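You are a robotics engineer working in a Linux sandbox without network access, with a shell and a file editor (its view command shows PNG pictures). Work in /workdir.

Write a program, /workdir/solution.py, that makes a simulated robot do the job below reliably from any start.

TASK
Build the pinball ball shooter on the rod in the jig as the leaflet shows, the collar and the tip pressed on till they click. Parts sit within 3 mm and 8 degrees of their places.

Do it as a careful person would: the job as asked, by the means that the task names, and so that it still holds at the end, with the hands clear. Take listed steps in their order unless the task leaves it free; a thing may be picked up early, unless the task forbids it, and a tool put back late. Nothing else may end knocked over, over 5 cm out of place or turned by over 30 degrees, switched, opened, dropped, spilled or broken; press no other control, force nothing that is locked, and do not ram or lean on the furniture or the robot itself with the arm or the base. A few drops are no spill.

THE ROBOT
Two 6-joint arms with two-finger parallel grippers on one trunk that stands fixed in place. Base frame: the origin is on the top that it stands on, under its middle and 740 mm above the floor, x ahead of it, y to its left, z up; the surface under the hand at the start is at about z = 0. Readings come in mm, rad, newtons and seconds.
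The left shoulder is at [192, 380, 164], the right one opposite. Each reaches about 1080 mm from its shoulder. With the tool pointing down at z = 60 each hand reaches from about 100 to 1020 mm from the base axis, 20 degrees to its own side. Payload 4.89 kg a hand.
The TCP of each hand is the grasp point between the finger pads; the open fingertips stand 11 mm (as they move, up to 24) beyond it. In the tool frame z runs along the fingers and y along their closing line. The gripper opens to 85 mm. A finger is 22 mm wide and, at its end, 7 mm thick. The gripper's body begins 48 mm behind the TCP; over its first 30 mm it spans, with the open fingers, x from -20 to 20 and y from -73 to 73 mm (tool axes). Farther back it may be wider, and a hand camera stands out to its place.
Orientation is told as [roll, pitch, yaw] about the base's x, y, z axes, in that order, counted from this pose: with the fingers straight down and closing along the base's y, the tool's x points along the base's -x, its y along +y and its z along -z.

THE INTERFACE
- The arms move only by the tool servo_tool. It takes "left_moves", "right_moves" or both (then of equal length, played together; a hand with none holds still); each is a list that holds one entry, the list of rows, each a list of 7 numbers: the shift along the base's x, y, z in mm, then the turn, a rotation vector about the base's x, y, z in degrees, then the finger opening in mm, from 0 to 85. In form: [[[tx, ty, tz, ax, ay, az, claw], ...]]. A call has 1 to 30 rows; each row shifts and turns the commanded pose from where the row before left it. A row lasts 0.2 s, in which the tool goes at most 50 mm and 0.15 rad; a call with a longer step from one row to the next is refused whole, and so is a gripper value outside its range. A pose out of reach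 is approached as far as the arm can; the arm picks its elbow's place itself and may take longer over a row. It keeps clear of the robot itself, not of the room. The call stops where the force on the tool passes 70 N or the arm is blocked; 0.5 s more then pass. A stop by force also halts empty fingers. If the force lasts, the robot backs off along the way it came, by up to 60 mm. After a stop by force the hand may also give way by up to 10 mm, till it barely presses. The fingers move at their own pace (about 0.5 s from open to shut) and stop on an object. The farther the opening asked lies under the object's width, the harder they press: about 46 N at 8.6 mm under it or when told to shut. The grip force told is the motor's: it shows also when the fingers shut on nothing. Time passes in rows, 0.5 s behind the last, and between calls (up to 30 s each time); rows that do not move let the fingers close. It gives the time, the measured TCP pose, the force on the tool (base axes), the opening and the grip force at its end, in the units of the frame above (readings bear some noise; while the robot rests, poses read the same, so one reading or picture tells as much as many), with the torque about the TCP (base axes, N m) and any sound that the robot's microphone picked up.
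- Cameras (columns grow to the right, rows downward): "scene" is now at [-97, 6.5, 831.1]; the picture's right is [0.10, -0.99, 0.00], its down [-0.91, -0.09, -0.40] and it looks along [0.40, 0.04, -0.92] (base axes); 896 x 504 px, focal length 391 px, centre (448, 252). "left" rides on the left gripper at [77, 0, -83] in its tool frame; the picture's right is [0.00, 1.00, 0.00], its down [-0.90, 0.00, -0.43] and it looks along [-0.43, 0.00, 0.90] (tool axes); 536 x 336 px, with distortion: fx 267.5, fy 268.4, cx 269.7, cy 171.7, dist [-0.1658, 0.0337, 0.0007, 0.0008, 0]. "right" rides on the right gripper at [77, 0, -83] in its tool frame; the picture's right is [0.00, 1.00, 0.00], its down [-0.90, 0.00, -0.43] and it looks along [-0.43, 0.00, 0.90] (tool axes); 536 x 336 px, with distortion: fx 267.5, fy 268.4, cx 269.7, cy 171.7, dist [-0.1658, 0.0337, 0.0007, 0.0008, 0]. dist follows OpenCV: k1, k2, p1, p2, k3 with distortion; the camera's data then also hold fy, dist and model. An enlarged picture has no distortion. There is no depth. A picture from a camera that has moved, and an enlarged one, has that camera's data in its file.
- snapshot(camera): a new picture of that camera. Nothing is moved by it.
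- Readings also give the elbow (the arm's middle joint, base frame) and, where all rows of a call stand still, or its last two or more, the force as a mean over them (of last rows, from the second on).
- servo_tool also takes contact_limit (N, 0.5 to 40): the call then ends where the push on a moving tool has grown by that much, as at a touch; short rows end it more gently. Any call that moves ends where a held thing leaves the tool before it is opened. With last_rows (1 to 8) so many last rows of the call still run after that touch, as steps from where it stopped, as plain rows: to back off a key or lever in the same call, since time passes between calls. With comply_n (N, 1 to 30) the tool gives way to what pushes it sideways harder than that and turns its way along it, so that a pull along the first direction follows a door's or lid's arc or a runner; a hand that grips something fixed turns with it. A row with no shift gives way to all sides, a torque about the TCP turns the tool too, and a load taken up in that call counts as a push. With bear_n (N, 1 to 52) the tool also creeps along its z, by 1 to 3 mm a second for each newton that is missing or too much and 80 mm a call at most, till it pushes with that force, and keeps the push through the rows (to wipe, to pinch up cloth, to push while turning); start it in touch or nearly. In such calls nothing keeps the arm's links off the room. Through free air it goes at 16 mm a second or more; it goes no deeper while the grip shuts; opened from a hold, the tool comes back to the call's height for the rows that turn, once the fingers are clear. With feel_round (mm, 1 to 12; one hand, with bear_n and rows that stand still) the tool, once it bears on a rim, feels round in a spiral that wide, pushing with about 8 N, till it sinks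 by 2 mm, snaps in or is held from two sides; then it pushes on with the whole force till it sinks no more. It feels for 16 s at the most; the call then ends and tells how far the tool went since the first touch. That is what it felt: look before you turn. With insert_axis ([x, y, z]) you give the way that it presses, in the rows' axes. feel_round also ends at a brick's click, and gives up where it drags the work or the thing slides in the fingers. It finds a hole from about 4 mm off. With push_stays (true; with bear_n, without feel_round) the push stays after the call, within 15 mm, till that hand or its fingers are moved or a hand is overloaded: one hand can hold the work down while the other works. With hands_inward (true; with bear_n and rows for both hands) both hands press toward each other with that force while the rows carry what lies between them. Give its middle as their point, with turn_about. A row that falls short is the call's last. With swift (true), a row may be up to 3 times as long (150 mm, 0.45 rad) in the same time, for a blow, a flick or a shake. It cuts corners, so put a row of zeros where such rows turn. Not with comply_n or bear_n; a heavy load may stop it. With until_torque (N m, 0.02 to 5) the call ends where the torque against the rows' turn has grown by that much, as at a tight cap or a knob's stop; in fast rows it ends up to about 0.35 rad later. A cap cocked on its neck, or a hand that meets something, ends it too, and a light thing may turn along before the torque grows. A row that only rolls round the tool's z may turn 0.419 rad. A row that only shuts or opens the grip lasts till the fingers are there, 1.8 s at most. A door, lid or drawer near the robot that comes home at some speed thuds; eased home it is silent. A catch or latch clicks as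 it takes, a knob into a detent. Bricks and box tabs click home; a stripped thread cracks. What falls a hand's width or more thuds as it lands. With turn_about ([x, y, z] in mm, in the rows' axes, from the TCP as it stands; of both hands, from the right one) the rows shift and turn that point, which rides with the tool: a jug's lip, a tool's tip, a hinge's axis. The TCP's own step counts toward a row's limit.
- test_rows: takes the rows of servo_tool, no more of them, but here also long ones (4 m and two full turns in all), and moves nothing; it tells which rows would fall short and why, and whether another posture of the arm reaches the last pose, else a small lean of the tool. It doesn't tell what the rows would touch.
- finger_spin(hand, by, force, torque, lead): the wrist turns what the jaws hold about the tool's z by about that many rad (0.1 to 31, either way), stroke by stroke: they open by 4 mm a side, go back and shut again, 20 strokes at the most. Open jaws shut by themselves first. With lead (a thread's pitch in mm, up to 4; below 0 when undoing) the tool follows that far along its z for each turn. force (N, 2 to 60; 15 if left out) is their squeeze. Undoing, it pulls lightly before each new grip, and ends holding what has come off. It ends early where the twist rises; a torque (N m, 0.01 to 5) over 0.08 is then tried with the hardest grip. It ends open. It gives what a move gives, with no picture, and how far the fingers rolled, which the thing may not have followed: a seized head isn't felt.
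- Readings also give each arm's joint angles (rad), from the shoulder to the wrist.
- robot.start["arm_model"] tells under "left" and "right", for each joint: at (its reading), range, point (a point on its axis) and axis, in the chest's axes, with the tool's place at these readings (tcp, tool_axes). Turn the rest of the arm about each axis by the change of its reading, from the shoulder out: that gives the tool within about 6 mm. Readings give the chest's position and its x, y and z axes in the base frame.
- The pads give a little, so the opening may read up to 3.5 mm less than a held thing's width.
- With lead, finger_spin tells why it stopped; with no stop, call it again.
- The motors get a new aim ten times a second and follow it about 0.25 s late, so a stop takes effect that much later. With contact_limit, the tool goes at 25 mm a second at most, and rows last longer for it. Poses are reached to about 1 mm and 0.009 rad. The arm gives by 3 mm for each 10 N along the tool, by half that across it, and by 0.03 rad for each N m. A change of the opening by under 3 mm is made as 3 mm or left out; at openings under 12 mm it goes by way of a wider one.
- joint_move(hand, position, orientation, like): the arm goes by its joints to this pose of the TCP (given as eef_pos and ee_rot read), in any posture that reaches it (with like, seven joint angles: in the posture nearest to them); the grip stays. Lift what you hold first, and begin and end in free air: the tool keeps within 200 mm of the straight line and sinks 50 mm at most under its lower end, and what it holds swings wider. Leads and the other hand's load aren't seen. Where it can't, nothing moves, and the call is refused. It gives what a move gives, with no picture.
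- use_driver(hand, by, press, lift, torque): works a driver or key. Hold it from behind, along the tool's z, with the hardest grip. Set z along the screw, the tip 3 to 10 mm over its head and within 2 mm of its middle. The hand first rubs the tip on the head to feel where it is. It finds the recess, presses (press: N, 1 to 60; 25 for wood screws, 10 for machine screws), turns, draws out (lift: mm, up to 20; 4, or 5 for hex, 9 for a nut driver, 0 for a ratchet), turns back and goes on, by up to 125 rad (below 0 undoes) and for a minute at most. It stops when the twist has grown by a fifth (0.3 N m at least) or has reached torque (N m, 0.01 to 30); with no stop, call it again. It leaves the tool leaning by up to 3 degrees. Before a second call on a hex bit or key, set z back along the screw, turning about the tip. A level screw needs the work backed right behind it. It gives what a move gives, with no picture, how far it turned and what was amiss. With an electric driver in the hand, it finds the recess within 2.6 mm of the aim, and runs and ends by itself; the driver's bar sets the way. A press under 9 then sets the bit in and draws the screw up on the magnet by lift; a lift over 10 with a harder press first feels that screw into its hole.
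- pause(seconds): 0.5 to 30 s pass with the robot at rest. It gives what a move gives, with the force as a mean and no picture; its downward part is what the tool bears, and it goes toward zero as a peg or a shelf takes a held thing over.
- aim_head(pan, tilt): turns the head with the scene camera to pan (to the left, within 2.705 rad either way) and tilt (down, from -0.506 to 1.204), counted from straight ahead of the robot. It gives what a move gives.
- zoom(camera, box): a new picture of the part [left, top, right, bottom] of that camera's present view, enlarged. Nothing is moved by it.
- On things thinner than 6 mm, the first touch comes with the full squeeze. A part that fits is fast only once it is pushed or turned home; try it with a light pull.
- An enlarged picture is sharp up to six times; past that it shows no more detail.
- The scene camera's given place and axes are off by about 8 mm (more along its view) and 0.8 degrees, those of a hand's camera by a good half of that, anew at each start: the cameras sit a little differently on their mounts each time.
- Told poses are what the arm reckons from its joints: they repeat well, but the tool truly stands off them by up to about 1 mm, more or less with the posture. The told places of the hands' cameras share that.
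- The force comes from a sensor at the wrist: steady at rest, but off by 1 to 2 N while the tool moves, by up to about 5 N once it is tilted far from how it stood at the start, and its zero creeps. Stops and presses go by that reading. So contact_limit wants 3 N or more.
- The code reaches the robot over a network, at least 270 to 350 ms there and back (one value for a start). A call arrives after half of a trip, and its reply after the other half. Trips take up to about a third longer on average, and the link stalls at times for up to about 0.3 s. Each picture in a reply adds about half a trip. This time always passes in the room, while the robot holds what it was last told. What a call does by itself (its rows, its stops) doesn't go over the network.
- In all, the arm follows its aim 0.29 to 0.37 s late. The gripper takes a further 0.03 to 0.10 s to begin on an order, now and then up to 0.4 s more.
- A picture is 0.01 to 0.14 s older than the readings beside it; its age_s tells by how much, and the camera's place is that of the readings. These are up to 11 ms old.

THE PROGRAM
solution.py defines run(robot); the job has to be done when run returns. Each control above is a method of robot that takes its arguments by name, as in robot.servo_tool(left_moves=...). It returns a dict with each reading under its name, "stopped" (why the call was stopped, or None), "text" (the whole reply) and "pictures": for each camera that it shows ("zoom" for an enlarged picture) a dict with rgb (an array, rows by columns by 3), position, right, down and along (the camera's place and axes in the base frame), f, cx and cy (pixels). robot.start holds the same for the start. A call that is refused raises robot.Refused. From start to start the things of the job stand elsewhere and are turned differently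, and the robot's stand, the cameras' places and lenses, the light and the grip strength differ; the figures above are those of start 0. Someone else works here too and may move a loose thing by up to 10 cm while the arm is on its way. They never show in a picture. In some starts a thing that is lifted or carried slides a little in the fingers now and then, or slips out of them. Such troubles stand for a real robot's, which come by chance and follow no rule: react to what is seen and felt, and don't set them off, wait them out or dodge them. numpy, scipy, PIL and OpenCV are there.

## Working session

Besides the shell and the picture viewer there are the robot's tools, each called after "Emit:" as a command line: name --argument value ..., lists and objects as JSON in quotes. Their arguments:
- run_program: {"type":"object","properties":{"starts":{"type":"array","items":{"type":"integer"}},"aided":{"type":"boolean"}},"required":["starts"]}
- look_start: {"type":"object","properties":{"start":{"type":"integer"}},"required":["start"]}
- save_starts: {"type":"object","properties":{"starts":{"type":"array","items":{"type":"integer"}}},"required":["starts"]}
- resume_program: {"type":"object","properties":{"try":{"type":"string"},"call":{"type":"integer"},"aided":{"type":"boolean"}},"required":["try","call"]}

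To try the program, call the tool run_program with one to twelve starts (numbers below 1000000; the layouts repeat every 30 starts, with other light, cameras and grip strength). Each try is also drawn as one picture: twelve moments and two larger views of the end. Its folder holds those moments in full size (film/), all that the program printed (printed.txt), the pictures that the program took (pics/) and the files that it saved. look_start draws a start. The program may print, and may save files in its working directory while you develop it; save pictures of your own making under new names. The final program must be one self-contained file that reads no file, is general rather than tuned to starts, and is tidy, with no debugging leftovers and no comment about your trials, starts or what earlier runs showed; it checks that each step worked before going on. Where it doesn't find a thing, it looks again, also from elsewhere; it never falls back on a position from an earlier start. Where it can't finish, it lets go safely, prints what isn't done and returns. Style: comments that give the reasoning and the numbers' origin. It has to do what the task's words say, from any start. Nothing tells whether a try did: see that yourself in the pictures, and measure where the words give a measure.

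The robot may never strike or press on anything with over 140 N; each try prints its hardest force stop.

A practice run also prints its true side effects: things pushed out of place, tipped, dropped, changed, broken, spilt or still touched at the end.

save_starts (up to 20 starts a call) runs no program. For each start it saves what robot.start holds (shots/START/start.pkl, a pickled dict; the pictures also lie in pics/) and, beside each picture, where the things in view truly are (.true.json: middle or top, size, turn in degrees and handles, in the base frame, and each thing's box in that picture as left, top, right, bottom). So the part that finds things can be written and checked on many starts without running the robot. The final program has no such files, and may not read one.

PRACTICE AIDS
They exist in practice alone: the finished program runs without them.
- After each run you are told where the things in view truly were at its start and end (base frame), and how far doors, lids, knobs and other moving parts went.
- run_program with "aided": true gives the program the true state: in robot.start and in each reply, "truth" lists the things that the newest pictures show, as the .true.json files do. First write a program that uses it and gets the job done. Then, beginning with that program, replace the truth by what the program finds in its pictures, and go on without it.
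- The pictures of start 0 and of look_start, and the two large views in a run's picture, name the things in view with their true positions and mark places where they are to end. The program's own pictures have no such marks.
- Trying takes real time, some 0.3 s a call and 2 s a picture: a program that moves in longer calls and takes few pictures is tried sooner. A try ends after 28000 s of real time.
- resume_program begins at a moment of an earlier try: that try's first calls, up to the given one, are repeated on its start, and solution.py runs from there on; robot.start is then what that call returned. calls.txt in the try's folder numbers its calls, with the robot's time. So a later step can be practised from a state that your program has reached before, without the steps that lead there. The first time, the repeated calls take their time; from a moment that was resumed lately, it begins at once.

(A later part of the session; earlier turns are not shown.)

View /workdir/view/m0.png

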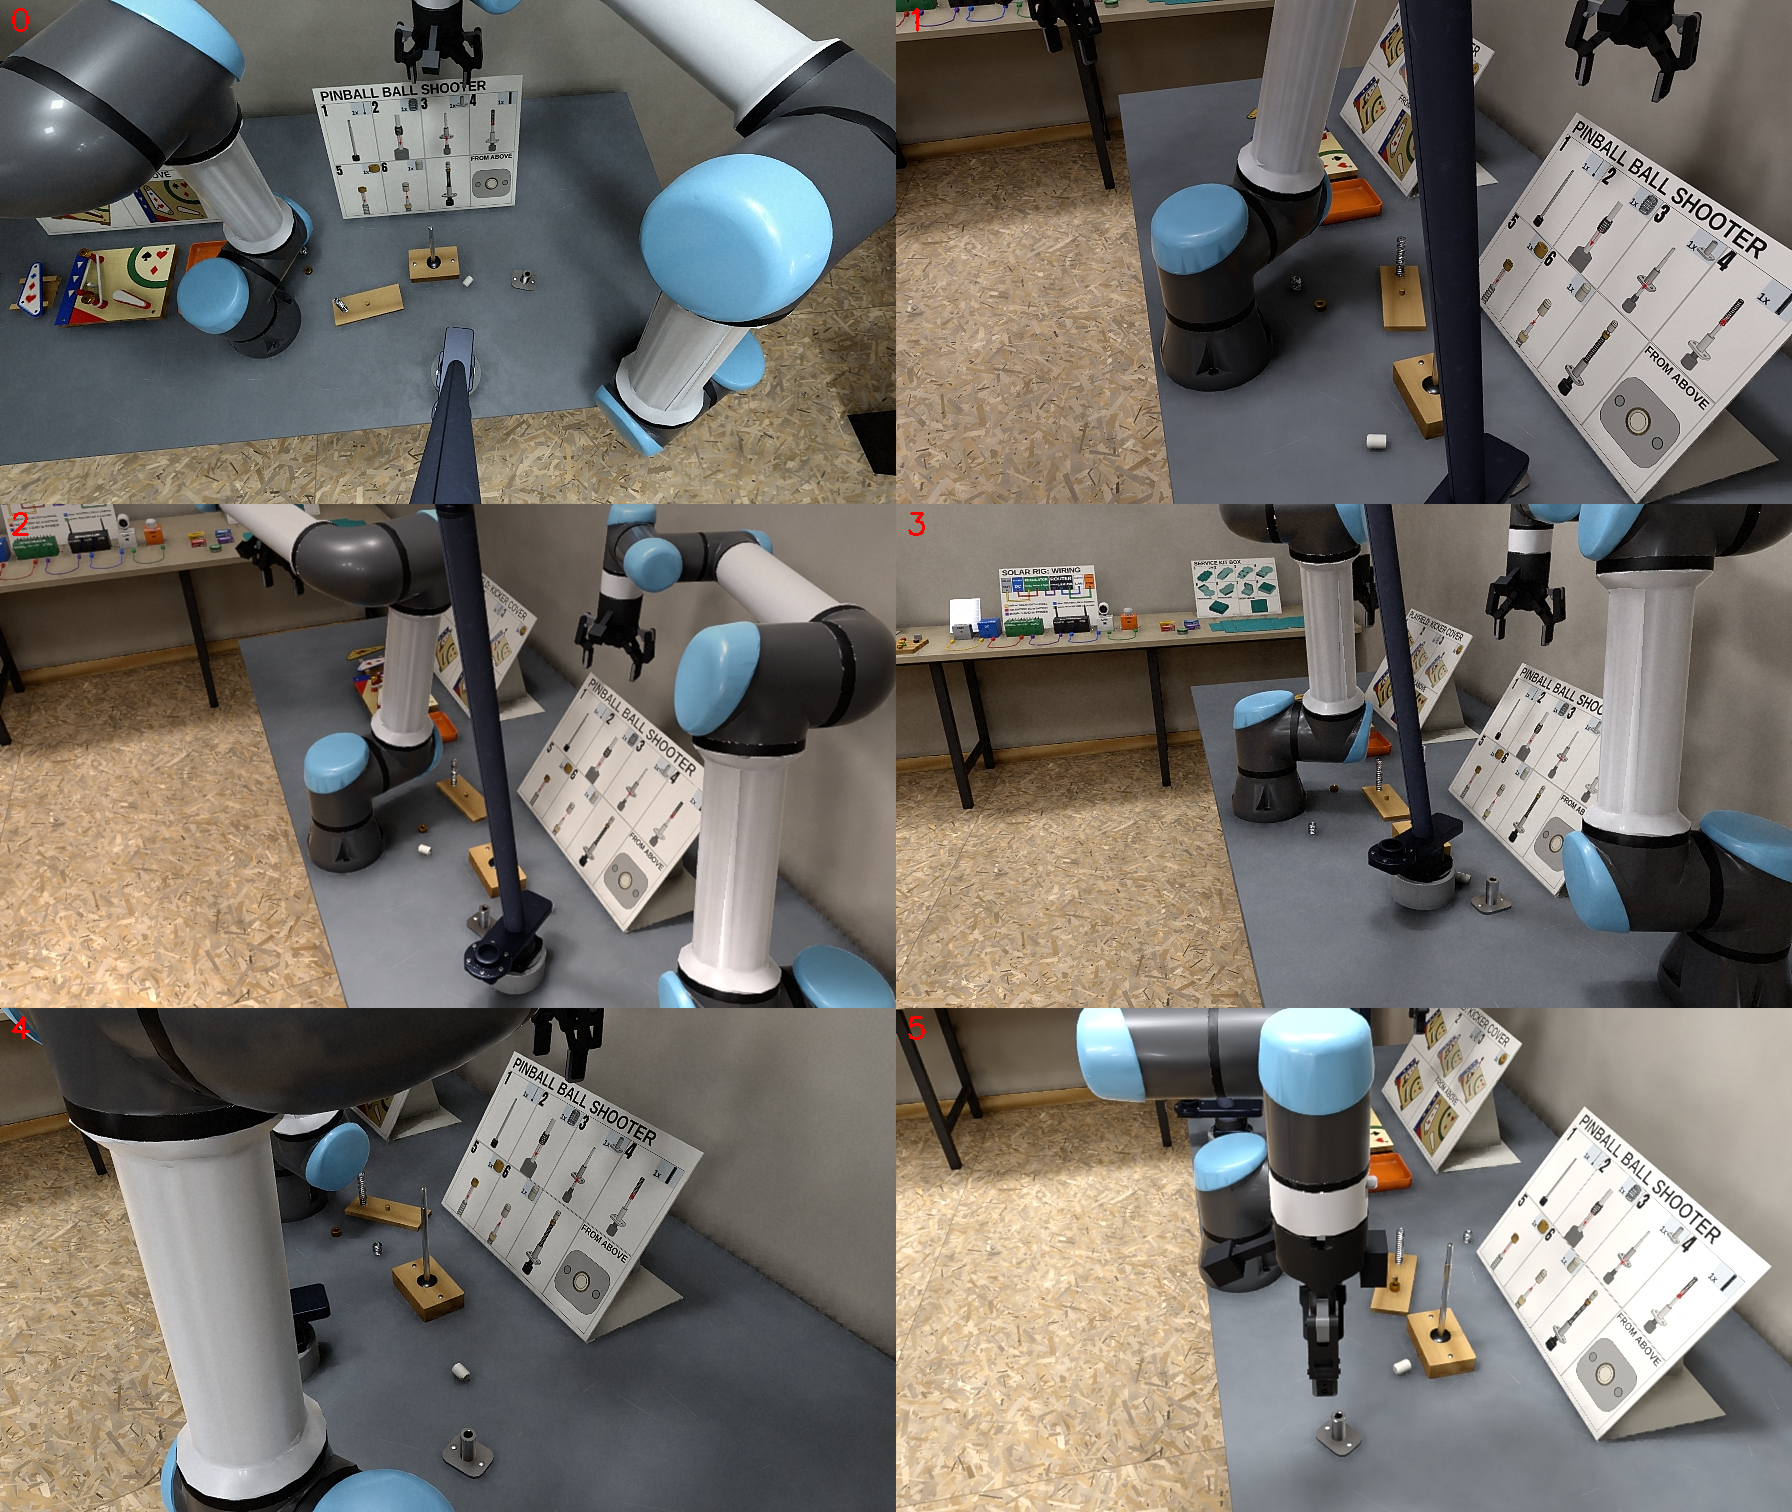

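```bash
cd /workdir; cat > tools/summ2.py <<'E'
import pickle, json, numpy as np
N=['shooter rod','short barrel spring','shooter housing','long shooter spring','brass shooter collar','white shooter tip','ball shooter leaflet','spring peg block','scrap tray']
print(N)
for s in range(40):
    d=pickle.load(open(f'shots/{s}/start.pkl','rb'))
    th={}
    for c in ['scene','left','right']:
        for t in json.load(open(f'shots/{s}/pics/000_{c}.true.json'))['things']:
            th[t['name']]=t
    p=d['pictures']['scene']
    o=f"{s} {'H' if d.get('head pan, tilt') else ' '} L{np.round(d['left_eef_pos']).astype(int).tolist()} R{np.round(d['right_eef_pos']).astype(int).tolist()} |"
    for n in N:
        if n in th:
            t=th[n]; o+=' %s(%d,%d'%(n.split()[-1][:3] if 'spring' not in n else n[:3],*t['centre'][:2])+(',z%d'%t['centre'][2] if n in N[4:6]+N[1:2] and t['centre'][2] not in (5,8,10) else '')+(',y%d'%t['yaw'] if n in (N[0],N[6],N[7]) else '')+(',t%d'%t['tilt'] if t['tilt']!=(90 if 'tip' in n else 0) else '')+')'
    print(o.replace(', ',','))
E
python3 tools/summ2.py
```

```text
['shooter rod', 'short barrel spring', 'shooter housing', 'long shooter spring', 'brass shooter collar', 'white shooter tip', 'ball shooter leaflet', 'spring peg block', 'scrap tray']
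0 H L[310,782,332] R[467,83,326] | rod(232,74,y-78) sho(235,381) hou(221,-133) lon(107,254) col(189,359) tip(202,-6) lea(466,122,y-78) tra(146,567)
1   L[163,803,321] R[467,84,339] | rod(166,138,y-123) sho(235,434) hou(119,16) lon(353,321) col(222,372) tip(64,152) lea(366,7,y-123) spr(314,290,y-142)
2   L[292,768,386] R[466,88,319] | rod(166,138,y-123) hou(46,87) lon(337,357) col(184,326) tip(135,282) lea(366,7,y-123) spr(317,311,y-113)
3   L[454,531,306] R[385,59,339] | sho(34,275) hou(40,-100) lon(249,288) col(201,372) tip(67,-33) lea(316,-43,y-123) spr(221,247,y-123) tra(404,497)
4   L[461,475,321] R[388,14,378] | rod(232,74,y-78) sho(183,204) hou(192,-227) lon(191,346) col(126,281) tip(227,-104) lea(466,122,y-78) spr(228,313,y-41)
5   L[385,-50,298] R[208,-919,291] | rod(374,-633,y-78) sho(462,-359) hou(220,-794) lon(331,-431) col(317,-504,z15) tip(314,-676) tra(288,-140)
6 H L[321,773,317] R[385,54,294] | rod(232,74,y-78) sho(289,387) hou(230,-104) lon(165,268) col(106,208) tip(182,-225) lea(469,119,y-76) spr(158,218,y-98) tra(146,567)
7   L[520,440,333] R[474,-24,390] | rod(232,74,y-78) sho(157,34) hou(149,-226) lon(212,310) col(360,386) tip(263,-86) lea(466,122,y-78)
8   L[252,296,332] R[384,55,317] | rod(197,109,y-78) sho(116,92) hou(259,-19) lon(111,278) col(230,386) tip(205,-119) lea(431,157,y-78) spr(96,231,y-108)
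9   L[273,756,340] R[472,51,297] | rod(116,88,y-123) sho(304,214) hou(46,164) lon(190,297) col(239,399) tip(2,-171) lea(316,-43,y-123) tra(404,497)
10   L[503,419,306] R[474,-16,300] | rod(232,74,y-78) sho(136,122) hou(184,-155) col(274,342) tip(230,-236) lea(466,122,y-78)
11   L[336,196,301] R[653,-282,301] | rod(232,74,y-78) sho(124,133) hou(363,-192) col(83,-29) tip(273,-152) lea(466,122,y-78) spr(57,218,y-97)
12   L[505,588,348] R[385,51,349] | rod(232,74,y-78) sho(323,395) hou(256,-199) lon(236,359) col(87,34) tip(147,-11) lea(466,122,y-78)
13   L[382,411,309] R[561,26,310] | rod(232,74,y-78) sho(136,129) hou(281,-173) lon(159,316) col(167,224,z15) tip(228,-11) lea(466,122,y-78) spr(178,270,y-68) tra(146,567)
14   L[466,645,381] R[388,28,329] | rod(232,74,y-78) sho(232,312) hou(174,-173) lon(47,232) col(195,227) tip(109,-16) lea(470,116,y-78)
15   L[426,624,320] R[474,35,306] | rod(166,138,y-123) sho(366,367) hou(-3,151) lon(267,397) col(129,218) tip(65,170) lea(366,7,y-123) tra(454,547)
16   L[392,572,368] R[388,1,303] | rod(166,138,y-123) sho(447,367) hou(103,-50) lon(260,356) col(20,91) tip(133,215) lea(370,4,y-121) tra(454,547)
17 H L[433,481,293] R[388,3,370] | rod(232,74,y-78) sho(167,1) hou(86,-69) col(76,215) tip(198,-79) lea(473,115,y-78) spr(185,272,y-98)
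18   L[486,280,382] R[549,-115,328] | sho(118,109) hou(244,-219) lon(138,321) col(163,57) tip(385,-184) lea(466,122,y-78)
19   L[480,290,369] R[530,-185,330] | sho(251,-44) hou(282,-178) lon(175,331) col(145,80) tip(294,-89) lea(466,122,y-78)
20   L[568,446,295] R[559,-47,335] | rod(232,74,y-78) sho(23,294) hou(151,-229) lon(244,300) col(277,-54) tip(93,-36) lea(469,124,y-78)
21   L[476,402,355] R[550,-114,317] | sho(191,405) hou(200,-182) lon(268,345) col(180,-9) tip(342,-202) lea(487,-31,y-62) spr(262,295,y-97)
22   L[209,743,343] R[474,12,390] | rod(232,74,y-78) sho(46,249) hou(319,-162) lon(115,281) col(218,294) tip(142,-141) lea(466,122,y-78) tra(146,567)
23   L[386,408,284] R[388,-15,377] | rod(232,74,y-78) sho(81,141) hou(183,-18) col(292,-38) tip(233,-93) lea(466,122,y-78) spr(167,270,y-75) tra(146,567)
24 H L[435,458,287] R[384,52,332] | rod(166,138,y-123) sho(306,372) hou(85,170) lon(231,338) col(118,27) tip(30,-99) lea(366,7,y-123) spr(186,316,y-154) tra(454,547)
25   L[379,285,357] R[474,-19,295] | rod(232,74,y-78) sho(249,373) hou(239,-205) lon(117,279) col(153,10) tip(225,-120) lea(469,118,y-72) spr(115,229,y-91)
26   L[323,348,355] R[388,2,382] | rod(232,74,y-78) sho(43,198) hou(167,-33) lon(138,291) col(274,283) tip(119,22) lea(474,108,y-76) spr(169,252,y-51) tra(146,567)
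27   L[256,292,334] R[388,11,365] | rod(232,74,y-78) sho(203,334) hou(387,-160) lon(104,314) col(203,-117) tip(158,88) lea(466,122,y-78) spr(92,266,y-104) tra(146,567)
28   L[463,496,342] R[387,26,378] | rod(166,138,y-123) sho(413,335) hou(31,159) lon(299,338) col(119,313) tip(105,176) lea(366,7,y-123) spr(271,297,y-123) tra(454,547)
29   L[316,789,319] R[474,15,315] | sho(58,297) hou(60,-145) lon(278,300) col(160,313) lea(316,-43,y-123) spr(272,250,y-97) tra(404,497)
30   L[275,758,324] R[468,84,335] | rod(232,74,y-78) sho(235,381) hou(221,-133) col(189,359) tip(202,-6) lea(466,122,y-78) tra(146,567)
31   L[140,786,318] R[384,60,340] | rod(166,138,y-123) sho(235,434) lon(353,321) col(222,372) tip(64,152) lea(366,7,y-123) spr(314,290,y-142)
32   L[315,788,286] R[383,62,364] | rod(166,138,y-123) hou(46,87) lon(337,357) col(184,326) tip(135,283) lea(366,7,y-123) spr(317,311,y-113) tra(454,547)
33   L[498,567,337] R[466,88,320] | rod(116,88,y-123) sho(34,275) hou(40,-100) lon(249,288) col(201,372) tip(67,-33) lea(316,-43,y-123) spr(221,247,y-123) tra(404,497)
34 H L[468,562,375] R[386,46,351] | rod(232,74,y-78) sho(183,204) hou(192,-227) col(126,281) tip(227,-104) lea(466,122,y-78)
35   L[386,-41,342] R[356,-503,370] | rod(374,-633,y-78) sho(462,-359) hou(220,-794) lon(331,-431) col(317,-504,z15) tip(314,-676) lea(607,-585,y-78) spr(320,-480,y-102) tra(288,-140)
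36   L[491,514,300] R[387,26,341] | rod(232,74,y-78) sho(289,387) hou(230,-104) lon(165,268) col(106,208) tip(182,-225) lea(469,119,y-76) spr(158,218,y-98)
37   L[562,468,384] R[557,-62,288] | rod(232,74,y-78) hou(149,-226) lon(212,310) col(360,386) tip(263,-86) lea(468,120,y-79)
38   L[264,285,321] R[388,22,341] | rod(197,109,y-78) sho(116,92) hou(259,-19) lon(111,278) col(230,386) tip(205,-119) lea(431,157,y-78) spr(96,231,y-108)
39   L[308,780,329] R[386,46,378] | rod(116,88,y-123) sho(304,214) hou(46,164) lon(190,297) col(239,399) tip(2,-171) lea(316,-43,y-123) tra(404,497)
```

View /workdir/view/m6.png

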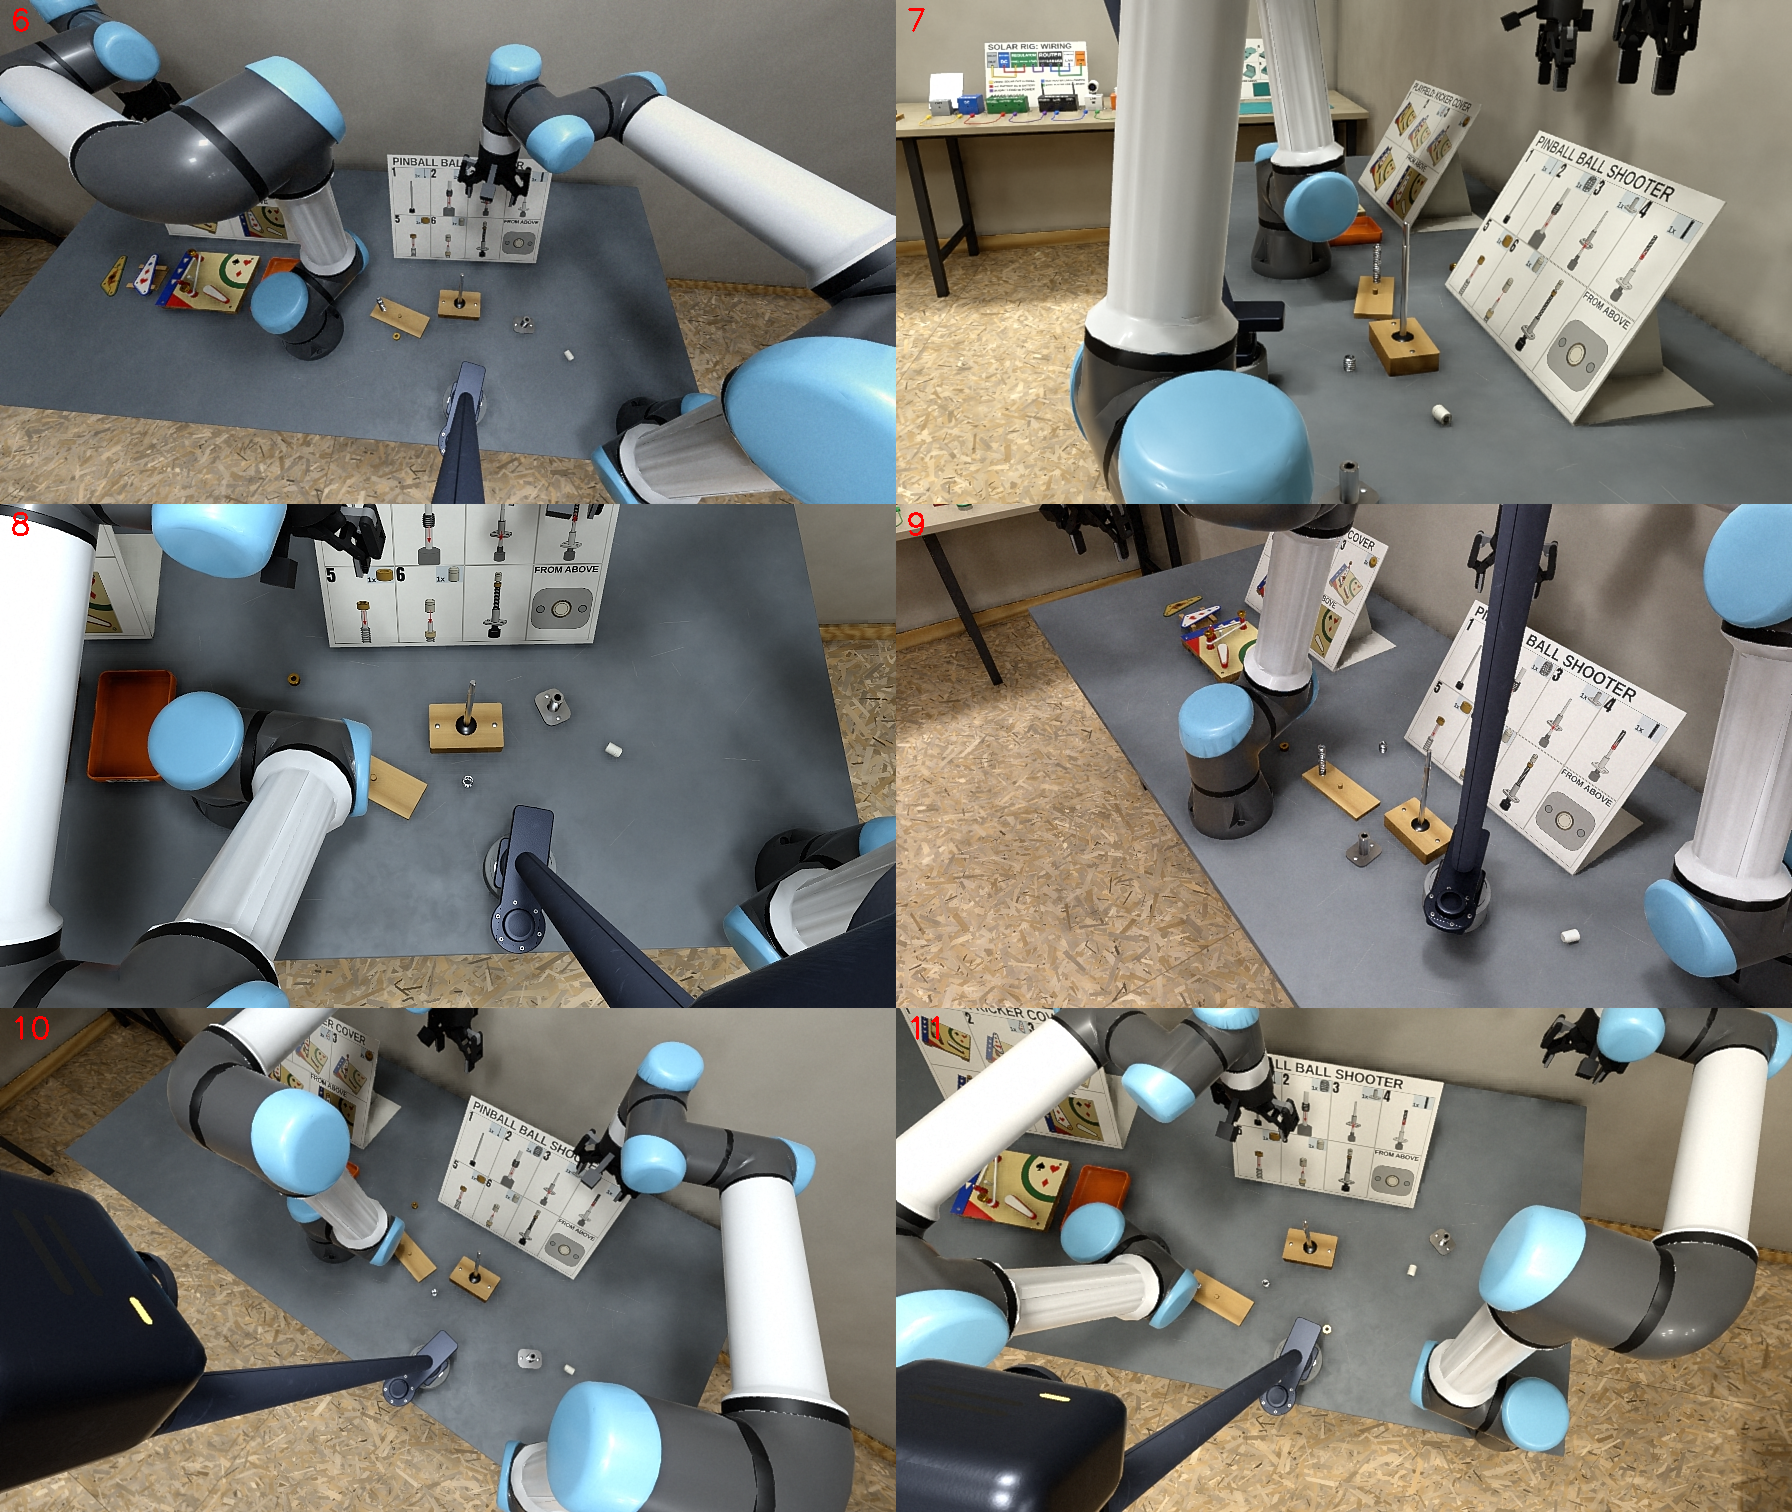

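```bash
cd /workdir; cat > solution.py <<'E'
import numpy as np, cv2
def proj(p, P):
    d=np.array(P)-p['position']
    z=d@p['along']
    return p['cx']+p['f']*(d@p['right'])/z, p['cy']+p['f']*(d@p['down'])/z
def run(robot):
    p=robot.start['pictures']['scene']
    r=robot.zoom(camera='scene', box=[590,110,896,504]); print(r['text']); print({k:(v if k!='rgb' else v.shape) for k,v in r['pictures']['zoom'].items()})
    r=robot.zoom(camera='scene', box=[590,120,760,260])
    r=robot.zoom(camera='scene', box=[720,170,896,330])
    r=robot.zoom(camera='scene', box=[580,220,730,400])
    r=robot.zoom(camera='scene', box=[680,340,830,504])
    for t in robot.start['truth']['things'] if isinstance(robot.start['truth'],dict) else robot.start['truth']:
        print(t)
        if 'leaflet' in t['name']: continue
        u,v=proj(p,t['centre'])
        if 40<u<850 and 30<v<474:
            r=robot.zoom(camera='scene', box=[u-50,v-30,u+50,v+30])
E
```

```text
(no output)
```

Emit:
run_program --starts '[1]' --aided true

```text
start 1: the program ran to its end; ended at 6 s after 12 calls; force stops 0; side effects: none; picture: runs/004_start1/film.png
truly, at the start (base frame, mm): short barrel spring middle [235.0, 434.0, 10.0], turned 11.0 degrees; shooter housing middle [119.0, 16.0, 23.0], turned -107.0 degrees; long shooter spring middle [353.0, 321.0, 44.0], turned -142.0 degrees; brass shooter collar middle [222.0, 372.0, 5.0], turned -121.0 degrees; white shooter tip middle [64.0, 152.0, 8.0], turned 127.0 degrees; ball shooter leaflet middle [366.0, 7.0, 133.0], turned -123.0 degrees; shooter rod middle [166.0, 138.0, 101.0], turned -123.0 degrees; spring peg block middle [314.0, 290.0, 10.0], turned -142.0 degrees
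truly, at the end (base frame, mm): short barrel spring middle [235.0, 434.0, 10.0], turned 11.0 degrees; shooter housing middle [119.0, 16.0, 23.0], turned -107.0 degrees; long shooter spring middle [353.0, 321.0, 44.0], turned -142.0 degrees; brass shooter collar middle [222.0, 372.0, 5.0], turned -121.0 degrees; white shooter tip middle [64.0, 152.0, 8.0], turned 127.0 degrees; ball shooter leaflet middle [366.0, 7.0, 133.0], turned -123.0 degrees; shooter rod middle [166.0, 138.0, 101.0], turned -123.0 degrees; spring peg block middle [314.0, 290.0, 10.0], turned -142.0 degrees
1.28 times; it has an f, cx and cy of its own
{'position': array([-383.3, -169.9,  642. ]), 'right': array([ 0.6178, -0.7864,  0.    ]), 'down': array([-0.4319, -0.3393, -0.8357]), 'along': array([ 0.6571,  0.5163, -0.5492]), 'f': 885.7, 'cx': 322.9, 'cy': 181.6, 'age_s': 0.061, 'rgb': (504, 896, 3)}
{'name': 'short barrel spring', 'centre': [235.0, 434.0, 10.0], 'size': [18.0, 18.0, 19.0], 'yaw': 11.0, 'tilt': 0, 'foot_top_z': [0.0, 19.0]}
{'name': 'shooter housing', 'centre': [119.0, 16.0, 23.0], 'size': [56.0, 44.0, 45.0], 'yaw': -107.0, 'tilt': 0, 'foot_top_z': [0.0, 45.0]}
{'name': 'long shooter spring', 'centre': [353.0, 321.0, 44.0], 'size': [14.0, 14.0, 67.0], 'yaw': -142.0, 'tilt': 0, 'foot_top_z': [10.0, 77.0]}
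{'name': 'brass shooter collar', 'centre': [222.0, 372.0, 5.0], 'size': [18.0, 18.0, 10.0], 'yaw': -121.0, 'tilt': 0, 'foot_top_z': [0.0, 10.0]}
{'name': 'white shooter tip', 'centre': [64.0, 152.0, 8.0], 'size': [16.0, 16.0, 22.0], 'yaw': 127.0, 'tilt': 90, 'foot_top_z': [0.0, 16.0]}
{'name': 'ball shooter leaflet', 'centre': [366.0, 7.0, 133.0], 'size': [420.0, 193.0, 265.0], 'yaw': -123.0, 'tilt': 0, 'foot_top_z': [0.0, 265.0]}
{'name': 'shooter rod', 'centre': [166.0, 138.0, 101.0], 'size': [32.0, 32.0, 190.0], 'yaw': -123.0, 'tilt': 0, 'foot_top_z': [6.0, 196.0]}
{'name': 'spring peg block', 'centre': [314.0, 290.0, 10.0], 'size': [150.0, 60.0, 20.0], 'yaw': -142.0, 'tilt': 0, 'foot_top_z': [0.0, 20.0]}
```

```bash
cd /workdir; ls runs/004_start1 runs/004_start1/pics; cat runs/004_start1/calls.txt; cat > tools/mont.py <<'E'
import sys, cv2, numpy as np, os
out=sys.argv[1]; cols=int(sys.argv[2]); w=int(sys.argv[3]); fs=sys.argv[4:]
ims=[]
for f in fs:
    i=cv2.imread(f); h=int(i.shape[0]*w/i.shape[1]); i=cv2.resize(i,(w,h),interpolation=cv2.INTER_AREA if w<i.shape[1] else cv2.INTER_CUBIC)
    cv2.putText(i,'/'.join(f.split('/')[-3::2])[:-4],(5,16),0,0.5,(0,0,255),1); ims.append(i)
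H=max(i.shape[0] for i in ims)
ims=[np.pad(i,((0,H-i.shape[0]),(0,0),(0,0))) for i in ims]
while len(ims)%cols: ims.append(np.zeros_like(ims[0]))
cv2.imwrite(out,np.vstack([np.hstack(ims[k:k+cols]) for k in range(0,len(ims),cols)]))
E
python3 tools/mont.py view/a.png 2 896 runs/004_start1/pics/00[2-5]_zoom.png; python3 tools/mont.py view/b.png 3 600 runs/004_start1/pics/00[6-9]_zoom.png runs/004_start1/pics/01*_zoom.png
```

```text
runs/004_start1:
calls.txt
film
film.png
pics
printed.txt
solution.py

runs/004_start1/pics:
000_left.json
000_left.png
000_right.json
000_right.png
000_scene.json
000_scene.png
001_zoom.json
001_zoom.png
002_zoom.json
002_zoom.png
003_zoom.json
003_zoom.png
004_zoom.json
004_zoom.png
005_zoom.json
005_zoom.png
006_zoom.json
006_zoom.png
007_zoom.json
007_zoom.png
008_zoom.json
008_zoom.png
009_zoom.json
009_zoom.png
010_zoom.json
010_zoom.png
011_zoom.json
011_zoom.png
013_zoom.json
013_zoom.png
1 0.2 s zoom
2 0.6 s zoom
3 1.1 s zoom
4 1.6 s zoom
5 2.1 s zoom
6 2.5 s zoom
7 3.0 s zoom
8 3.5 s zoom
9 4.0 s zoom
10 4.5 s zoom
11 5.0 s zoom
12 5.5 s zoom
```

View /workdir/view/a.png

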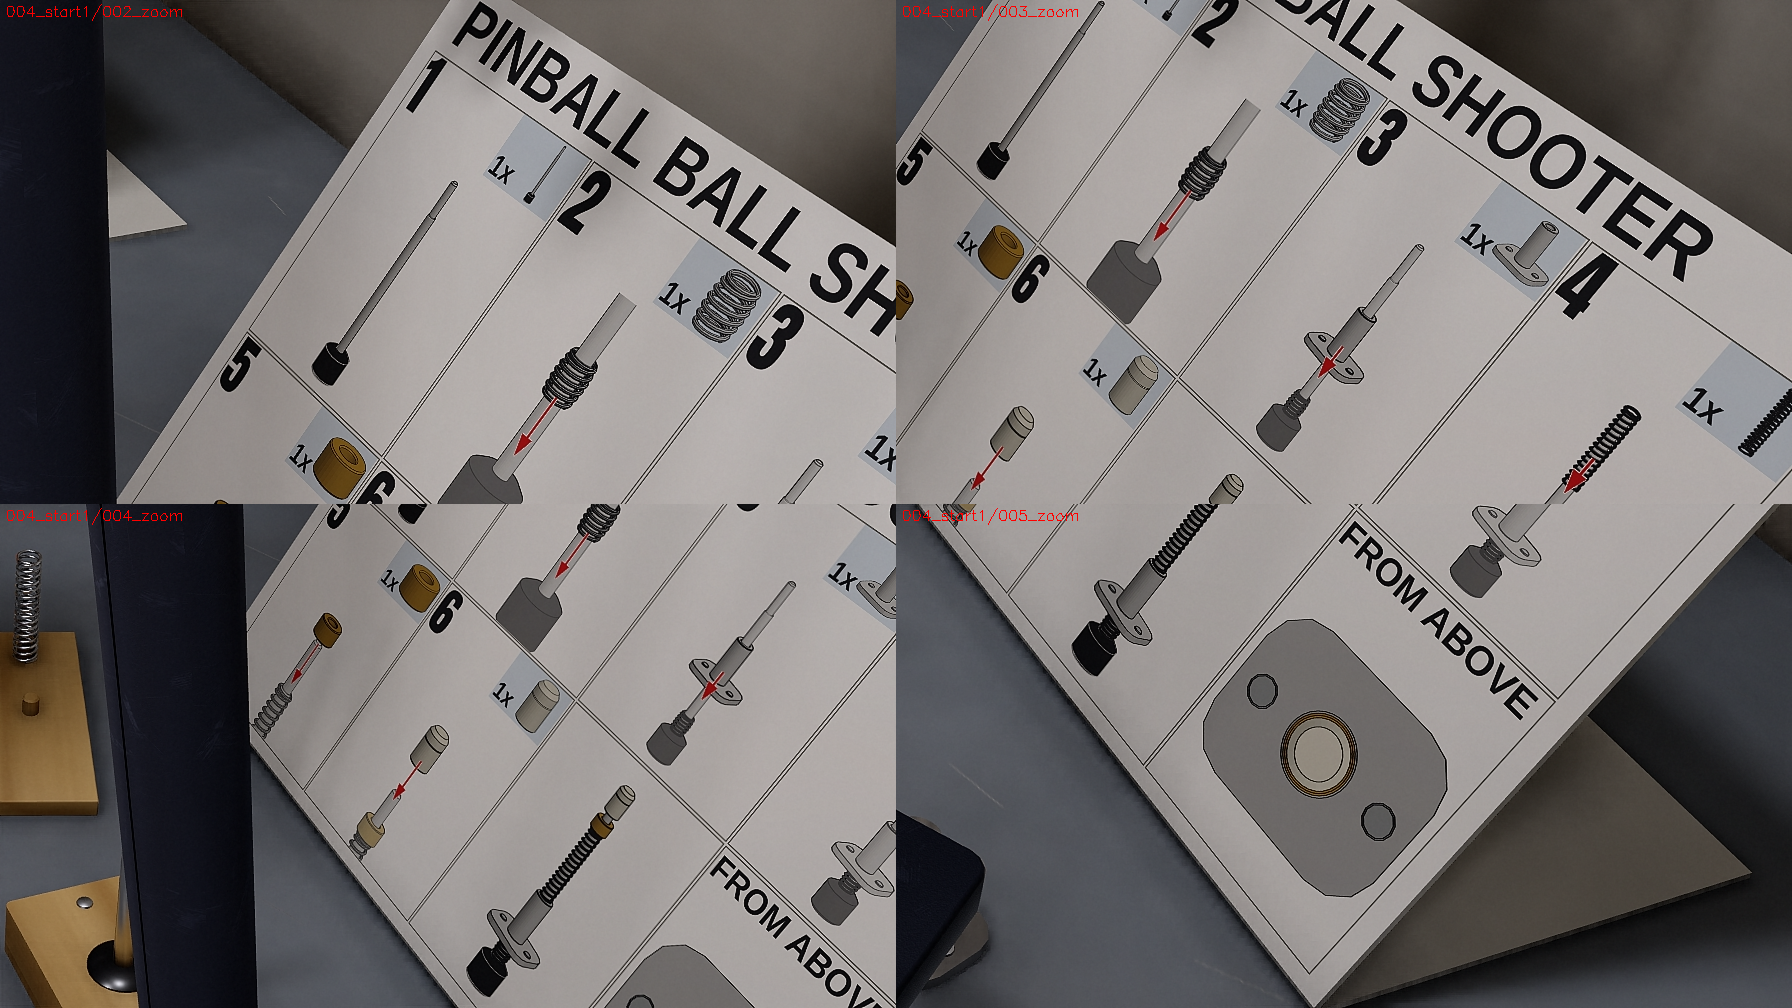

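View /workdir/view/b.png

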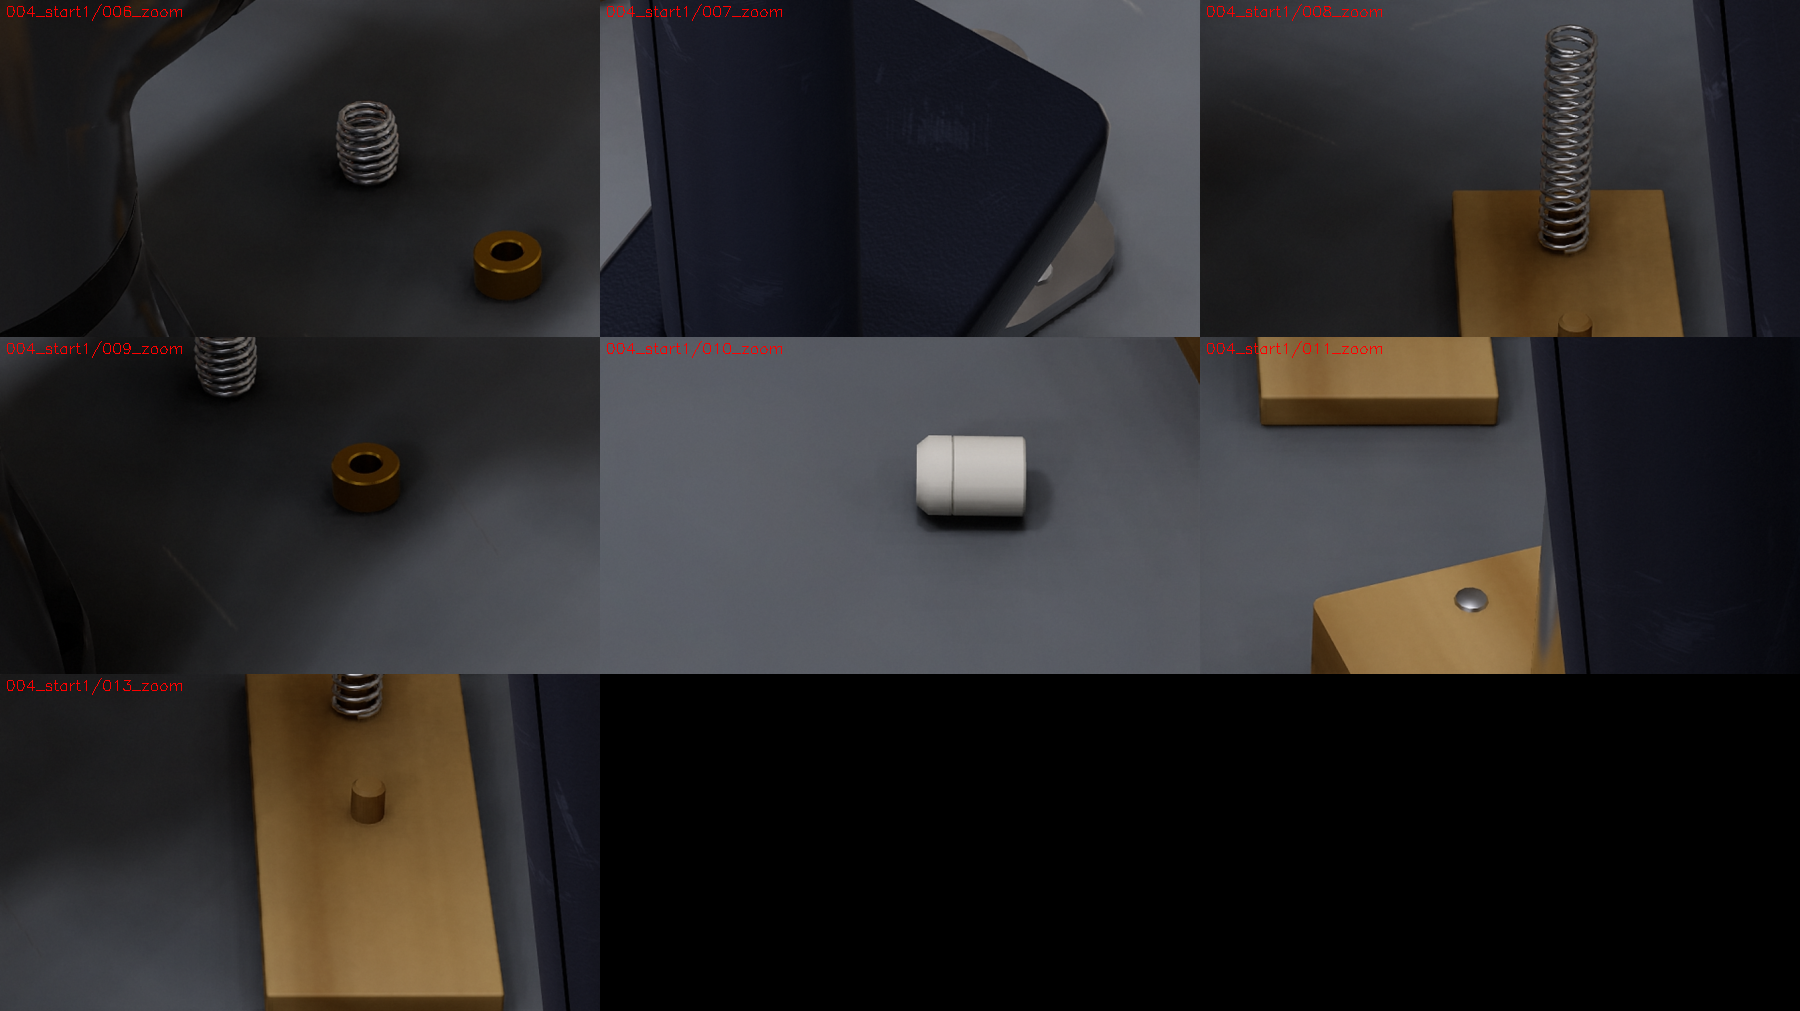

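View /workdir/runs/004_start1/film.png

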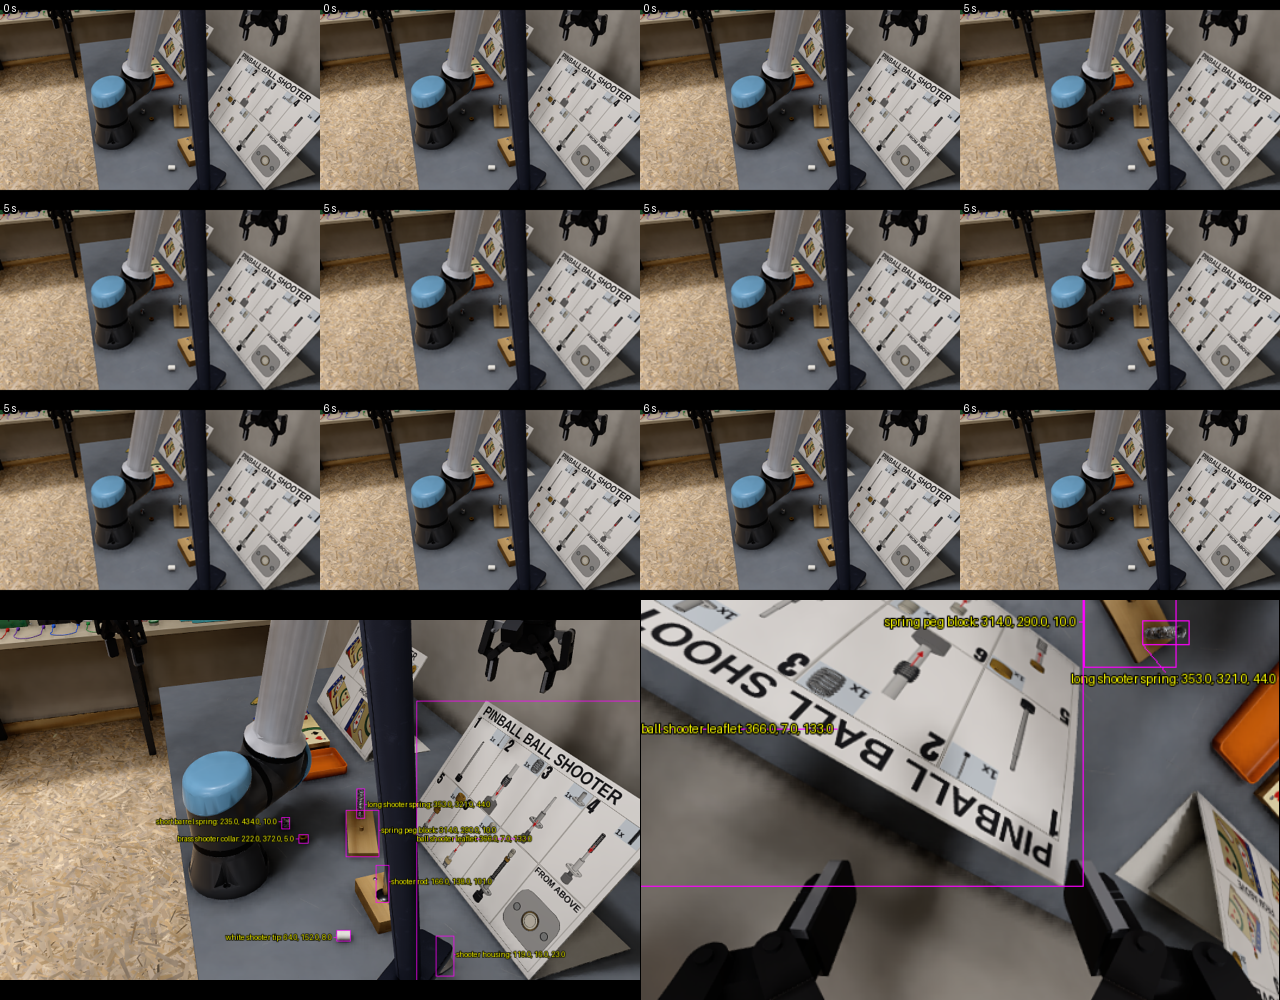

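```bash
cd /workdir; mkdir -p dev; cat > dev/lib0.py <<'E'
import numpy as np, cv2, pickle
from scipy.spatial.transform import Rotation as Rot
R0=np.diag([-1.,1,-1])
def rotm(rpy): return Rot.from_euler('xyz',rpy).as_matrix()@R0
def rpy_of(R): return Rot.from_matrix(R@R0).as_euler('xyz')
def rz(a): return Rot.from_rotvec([0,0,a]).as_matrix()
def ry(a): return Rot.from_rotvec([0,a,0]).as_matrix()
def tool(az,tilt):
    "az: way the camera looks (deg); tilt>0: fingers point forward along az, camera comes over the top"
    return rz(np.radians(az))@ry(-np.radians(tilt))@R0
E
python3 - <<'E'
import sys; sys.path.insert(0,'/workdir/dev')
from lib0 import *
print(tool(0,45).round(2), tool(0,45)@[77,0,-83])
def fk(q,s):
    q1,q2,_,q4,q5,q6,q7=q
    a=q2+q4-q5
    v=np.array([0,1.,0])
    d=np.array([np.cos(a),0,-np.sin(a)]); n=np.array([-np.sin(a),0,-np.cos(a)])
    W=np.array([425*np.sin(q2)+392*np.sin(q2+q4),134,425*np.cos(q2)+392*np.cos(q2+q4)])+100*d
    z=n*np.sin(q6)+v*np.cos(q6)
    y0=v*np.sin(q6)-n*np.cos(q6)
    x=-d*np.cos(q7)+y0*np.sin(q7); y=d*np.sin(q7)+y0*np.cos(q7)
    M=np.diag([1,s,1]); R=M@rz(q1)@np.c_[x,y,z]@M
    return M@(rz(q1)@(W+242*z)+[60,-420,164]),R
def poe(m,q):
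    R=np.array(m['tool_axes']).T; p=np.array(m['tcp'])
    for j in range(6,-1,-1):
        Q=Rot.from_rotvec(np.array(m['axis'][j])*(q[j]-m['at'][j])).as_matrix()
        p=Q@(p-m['point'][j])+m['point'][j]; R=Q@R
    return p+[0,0,164],R
d=pickle.load(open('/workdir/shots/1/start.pkl','rb'))
rng=np.random.default_rng(0)
for h,s in (('right',1),('left',-1)):
  for k in range(3):
    q=np.array(d['arm_model'][h]['at'])+rng.normal(size=7)*.6*(k>0); q[2]=0
    a=fk(q,s); b=poe(d['arm_model'][h],q); print(h,(a[0]-b[0]).round(1),np.abs(a[1]-b[1]).max().round(4))
E
```

```text
[[-0.71  0.    0.71]
 [ 0.    1.    0.  ]
 [-0.71  0.   -0.71]] [-113.13708499    0.            4.24264069]
right [0.  0.  0.1] 0.0001
right [-0.1  0.   0. ] 0.0001
right [-0.1  0.   0.1] 0.0001
left [-0. -0.  0.] 0.0001
left [ 0.  -0.   0.1] 0.0001
left [ 0.  -0.1  0. ] 0.0001
```

```bash
cd /workdir; cat > dev/lib0.py <<'E'
import numpy as np, cv2, pickle
from scipy.spatial.transform import Rotation as Rot
np.set_printoptions(precision=2,suppress=True,linewidth=150)
R0=np.diag([-1.,1,-1])
def rotm(rpy): return Rot.from_euler('xyz',rpy).as_matrix()@R0
def rpy_of(R): return Rot.from_matrix(R@R0).as_euler('xyz')
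def rz(a): return Rot.from_rotvec([0,0,a]).as_matrix()
def ry(a): return Rot.from_rotvec([0,a,0]).as_matrix()
def tool(az,lean): return rz(np.radians(az))@ry(np.radians(lean))@R0
def truth(r,name):
    for t in r.get('truth',[]):
        if name in t['name']: return t
class Bot:
    def __init__(s,robot):
        s.r=robot; s.last=dict(robot.start); s.grip={h:85 if s.last[h+'_opening']>80 else 0 for h in ('left','right')}; s.cam={}
        s.cam.update(robot.start.get('pictures',{})); s.T={}
        s.note(robot.start)
    def note(s,r):
        for t in r.get('truth',[]): s.T[t['name']]=t
    def t(s,n):
        return [v for k,v in s.T.items() if n in k][0]
    def pose(s,h): return np.array(s.last[h+'_eef_pos'],float),rotm(s.last[h+'_ee_rot'])
    def rows(s,h,rows,show=True,**k):
        r=s.r.servo_tool(**{h+'_moves':[[list(map(float,x)) for x in rows]]},**k); s.last.update(r); s.cam.update(r['pictures']); s.note(r)
        if show: s.show(h,r)
        return r
    def show(s,h,r):
        extra=[l for l in r['text'].split('\n') if l.split(':')[0] not in r and not l.startswith('picture')]
        print(f"t={r['clock']} pos",r[h+'_eef_pos'],'rot',r[h+'_ee_rot'],'F',r[h+'_wrist_force'],'M',r[h+'_torque'],'op',r[h+'_opening'],r[h+'_grasp_force'],'stop',r['stopped'],extra,{k:v for k,v in r.items() if 'sound' in k},list(r['pictures']))
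    def move(s,h,p=None,R=None,grip=None,step=40,turn=7.5,hold=0,**k):
        p0,Rc=s.pose(h)
        if grip is not None: s.grip[h]=grip
        p=p0 if p is None else np.array(p,float); R=Rc if R is None else R
        w=Rot.from_matrix(R@Rc.T).as_rotvec(degrees=True)
        n=int(max(1,np.ceil(np.linalg.norm(p-p0)/step),np.ceil(np.linalg.norm(w)/turn)))
        rows=[[*((p-p0)/n),*(w/n),s.grip[h]]]*n+[[0]*6+[s.grip[h]]]*hold
        for i in range(0,len(rows),30): r=s.rows(h,rows[i:i+30],**k)
        return r
    def zoomat(s,h,P,size):
        c=s.cam[h]; P=np.array(P,float)
        if h!='scene':
            p,R=s.pose(h); pos=p+R@[77,0,-83]; A=R@np.array([[0,1,0],[-.903,0,-.43],[-.43,0,.903]]).T
        else: pos=c['position']; A=np.c_[c['right'],c['down'],c['along']]
        d=(P-pos)@A; x=d[:2]/d[2]
        if 'dist' in c: r2=x@x; x=x*(1+c['dist'][0]*r2+c['dist'][1]*r2*r2)
        u,v=c['cx']+c['f']*x[0],c['cy']+c['f']*x[1]; H,W=c['rgb'].shape[:2]
        w=max(size*c['f']/d[2]/2,H/12); box=[u-w*W/H,v-w,u+w*W/H,v+w]
        box=[float(np.clip(b,0,m)) for b,m in zip(box,(W,H,W,H))]
        r=s.r.zoom(camera=h,box=box); s.note(r); return r['pictures']['zoom']
E
cat > dev/e1.py <<'E'
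def run(robot):
    import time
    b=Bot(robot); h='right'
    rod=np.array([232,74,196.])
    t0=time.time()
    r=b.move(h,[232,-100,330],tool(0,0)); print(r['text'], r.keys(), time.time()-t0)
    r=b.move(h,[232,-100,330],tool(0,0))
    b.rows(h,[[0,0,0,0,0,0,85]]*2)
    b.rows(h,[[0,0,0,0,0,0,85]]*2)
    for k in range(4): b.rows(h,[[0.3,0,0,0,0,0,85]])
    for k in range(2): b.rows(h,[[-0.3,0,0,0,0,0,85]])
    r=b.move(h,[232,-150,130],tool(-30,45))
    r=b.move(h,[227,-104,50],tool(-30,45))
    t0=time.time()
    z=b.zoomat(h,[227,-104,8],40); print({k:(v if k!='rgb' else v.shape) for k,v in z.items()}, time.time()-t0)
    r=b.move(h,[192,-227,90],tool(-30,45))
    z=b.zoomat(h,[192,-227,22],80)
    r=b.move(h,[232,-60,240],tool(-30,45))
    r=b.move(h,[232,74,230],tool(-60,45))
    z=b.zoomat(h,[232,74,196],30)
    z=b.zoomat(h,[232,74,30],150)
    r=b.move(h,[232,-20,200],tool(-60,45))
    r=b.move(h,[232,-50,300],tool(20,0))
    r=b.move(h,[232,-50,300],tool(100,0))
    r=b.move(h,[232,20,180],tool(100,-45))
    z=b.zoomat(h,[232,74,180],60)
    r=b.move(h,[232,20,110],tool(100,-45))
    z=b.zoomat(h,[232,74,110],60)
    r=b.move(h,[232,-20,70],tool(100,-45))
    z=b.zoomat(h,[232,74,40],80)
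    b.move(h,grip=0,hold=3)
    b.move(h,grip=18,hold=3)
    for c in ('left','right','scene'): r=robot.snapshot(camera=c); print(r.keys())
    z=b.zoomat('scene',[232,-80,120],300)
E
cat dev/lib0.py dev/e1.py > solution.py
```

```text
(no output)
```

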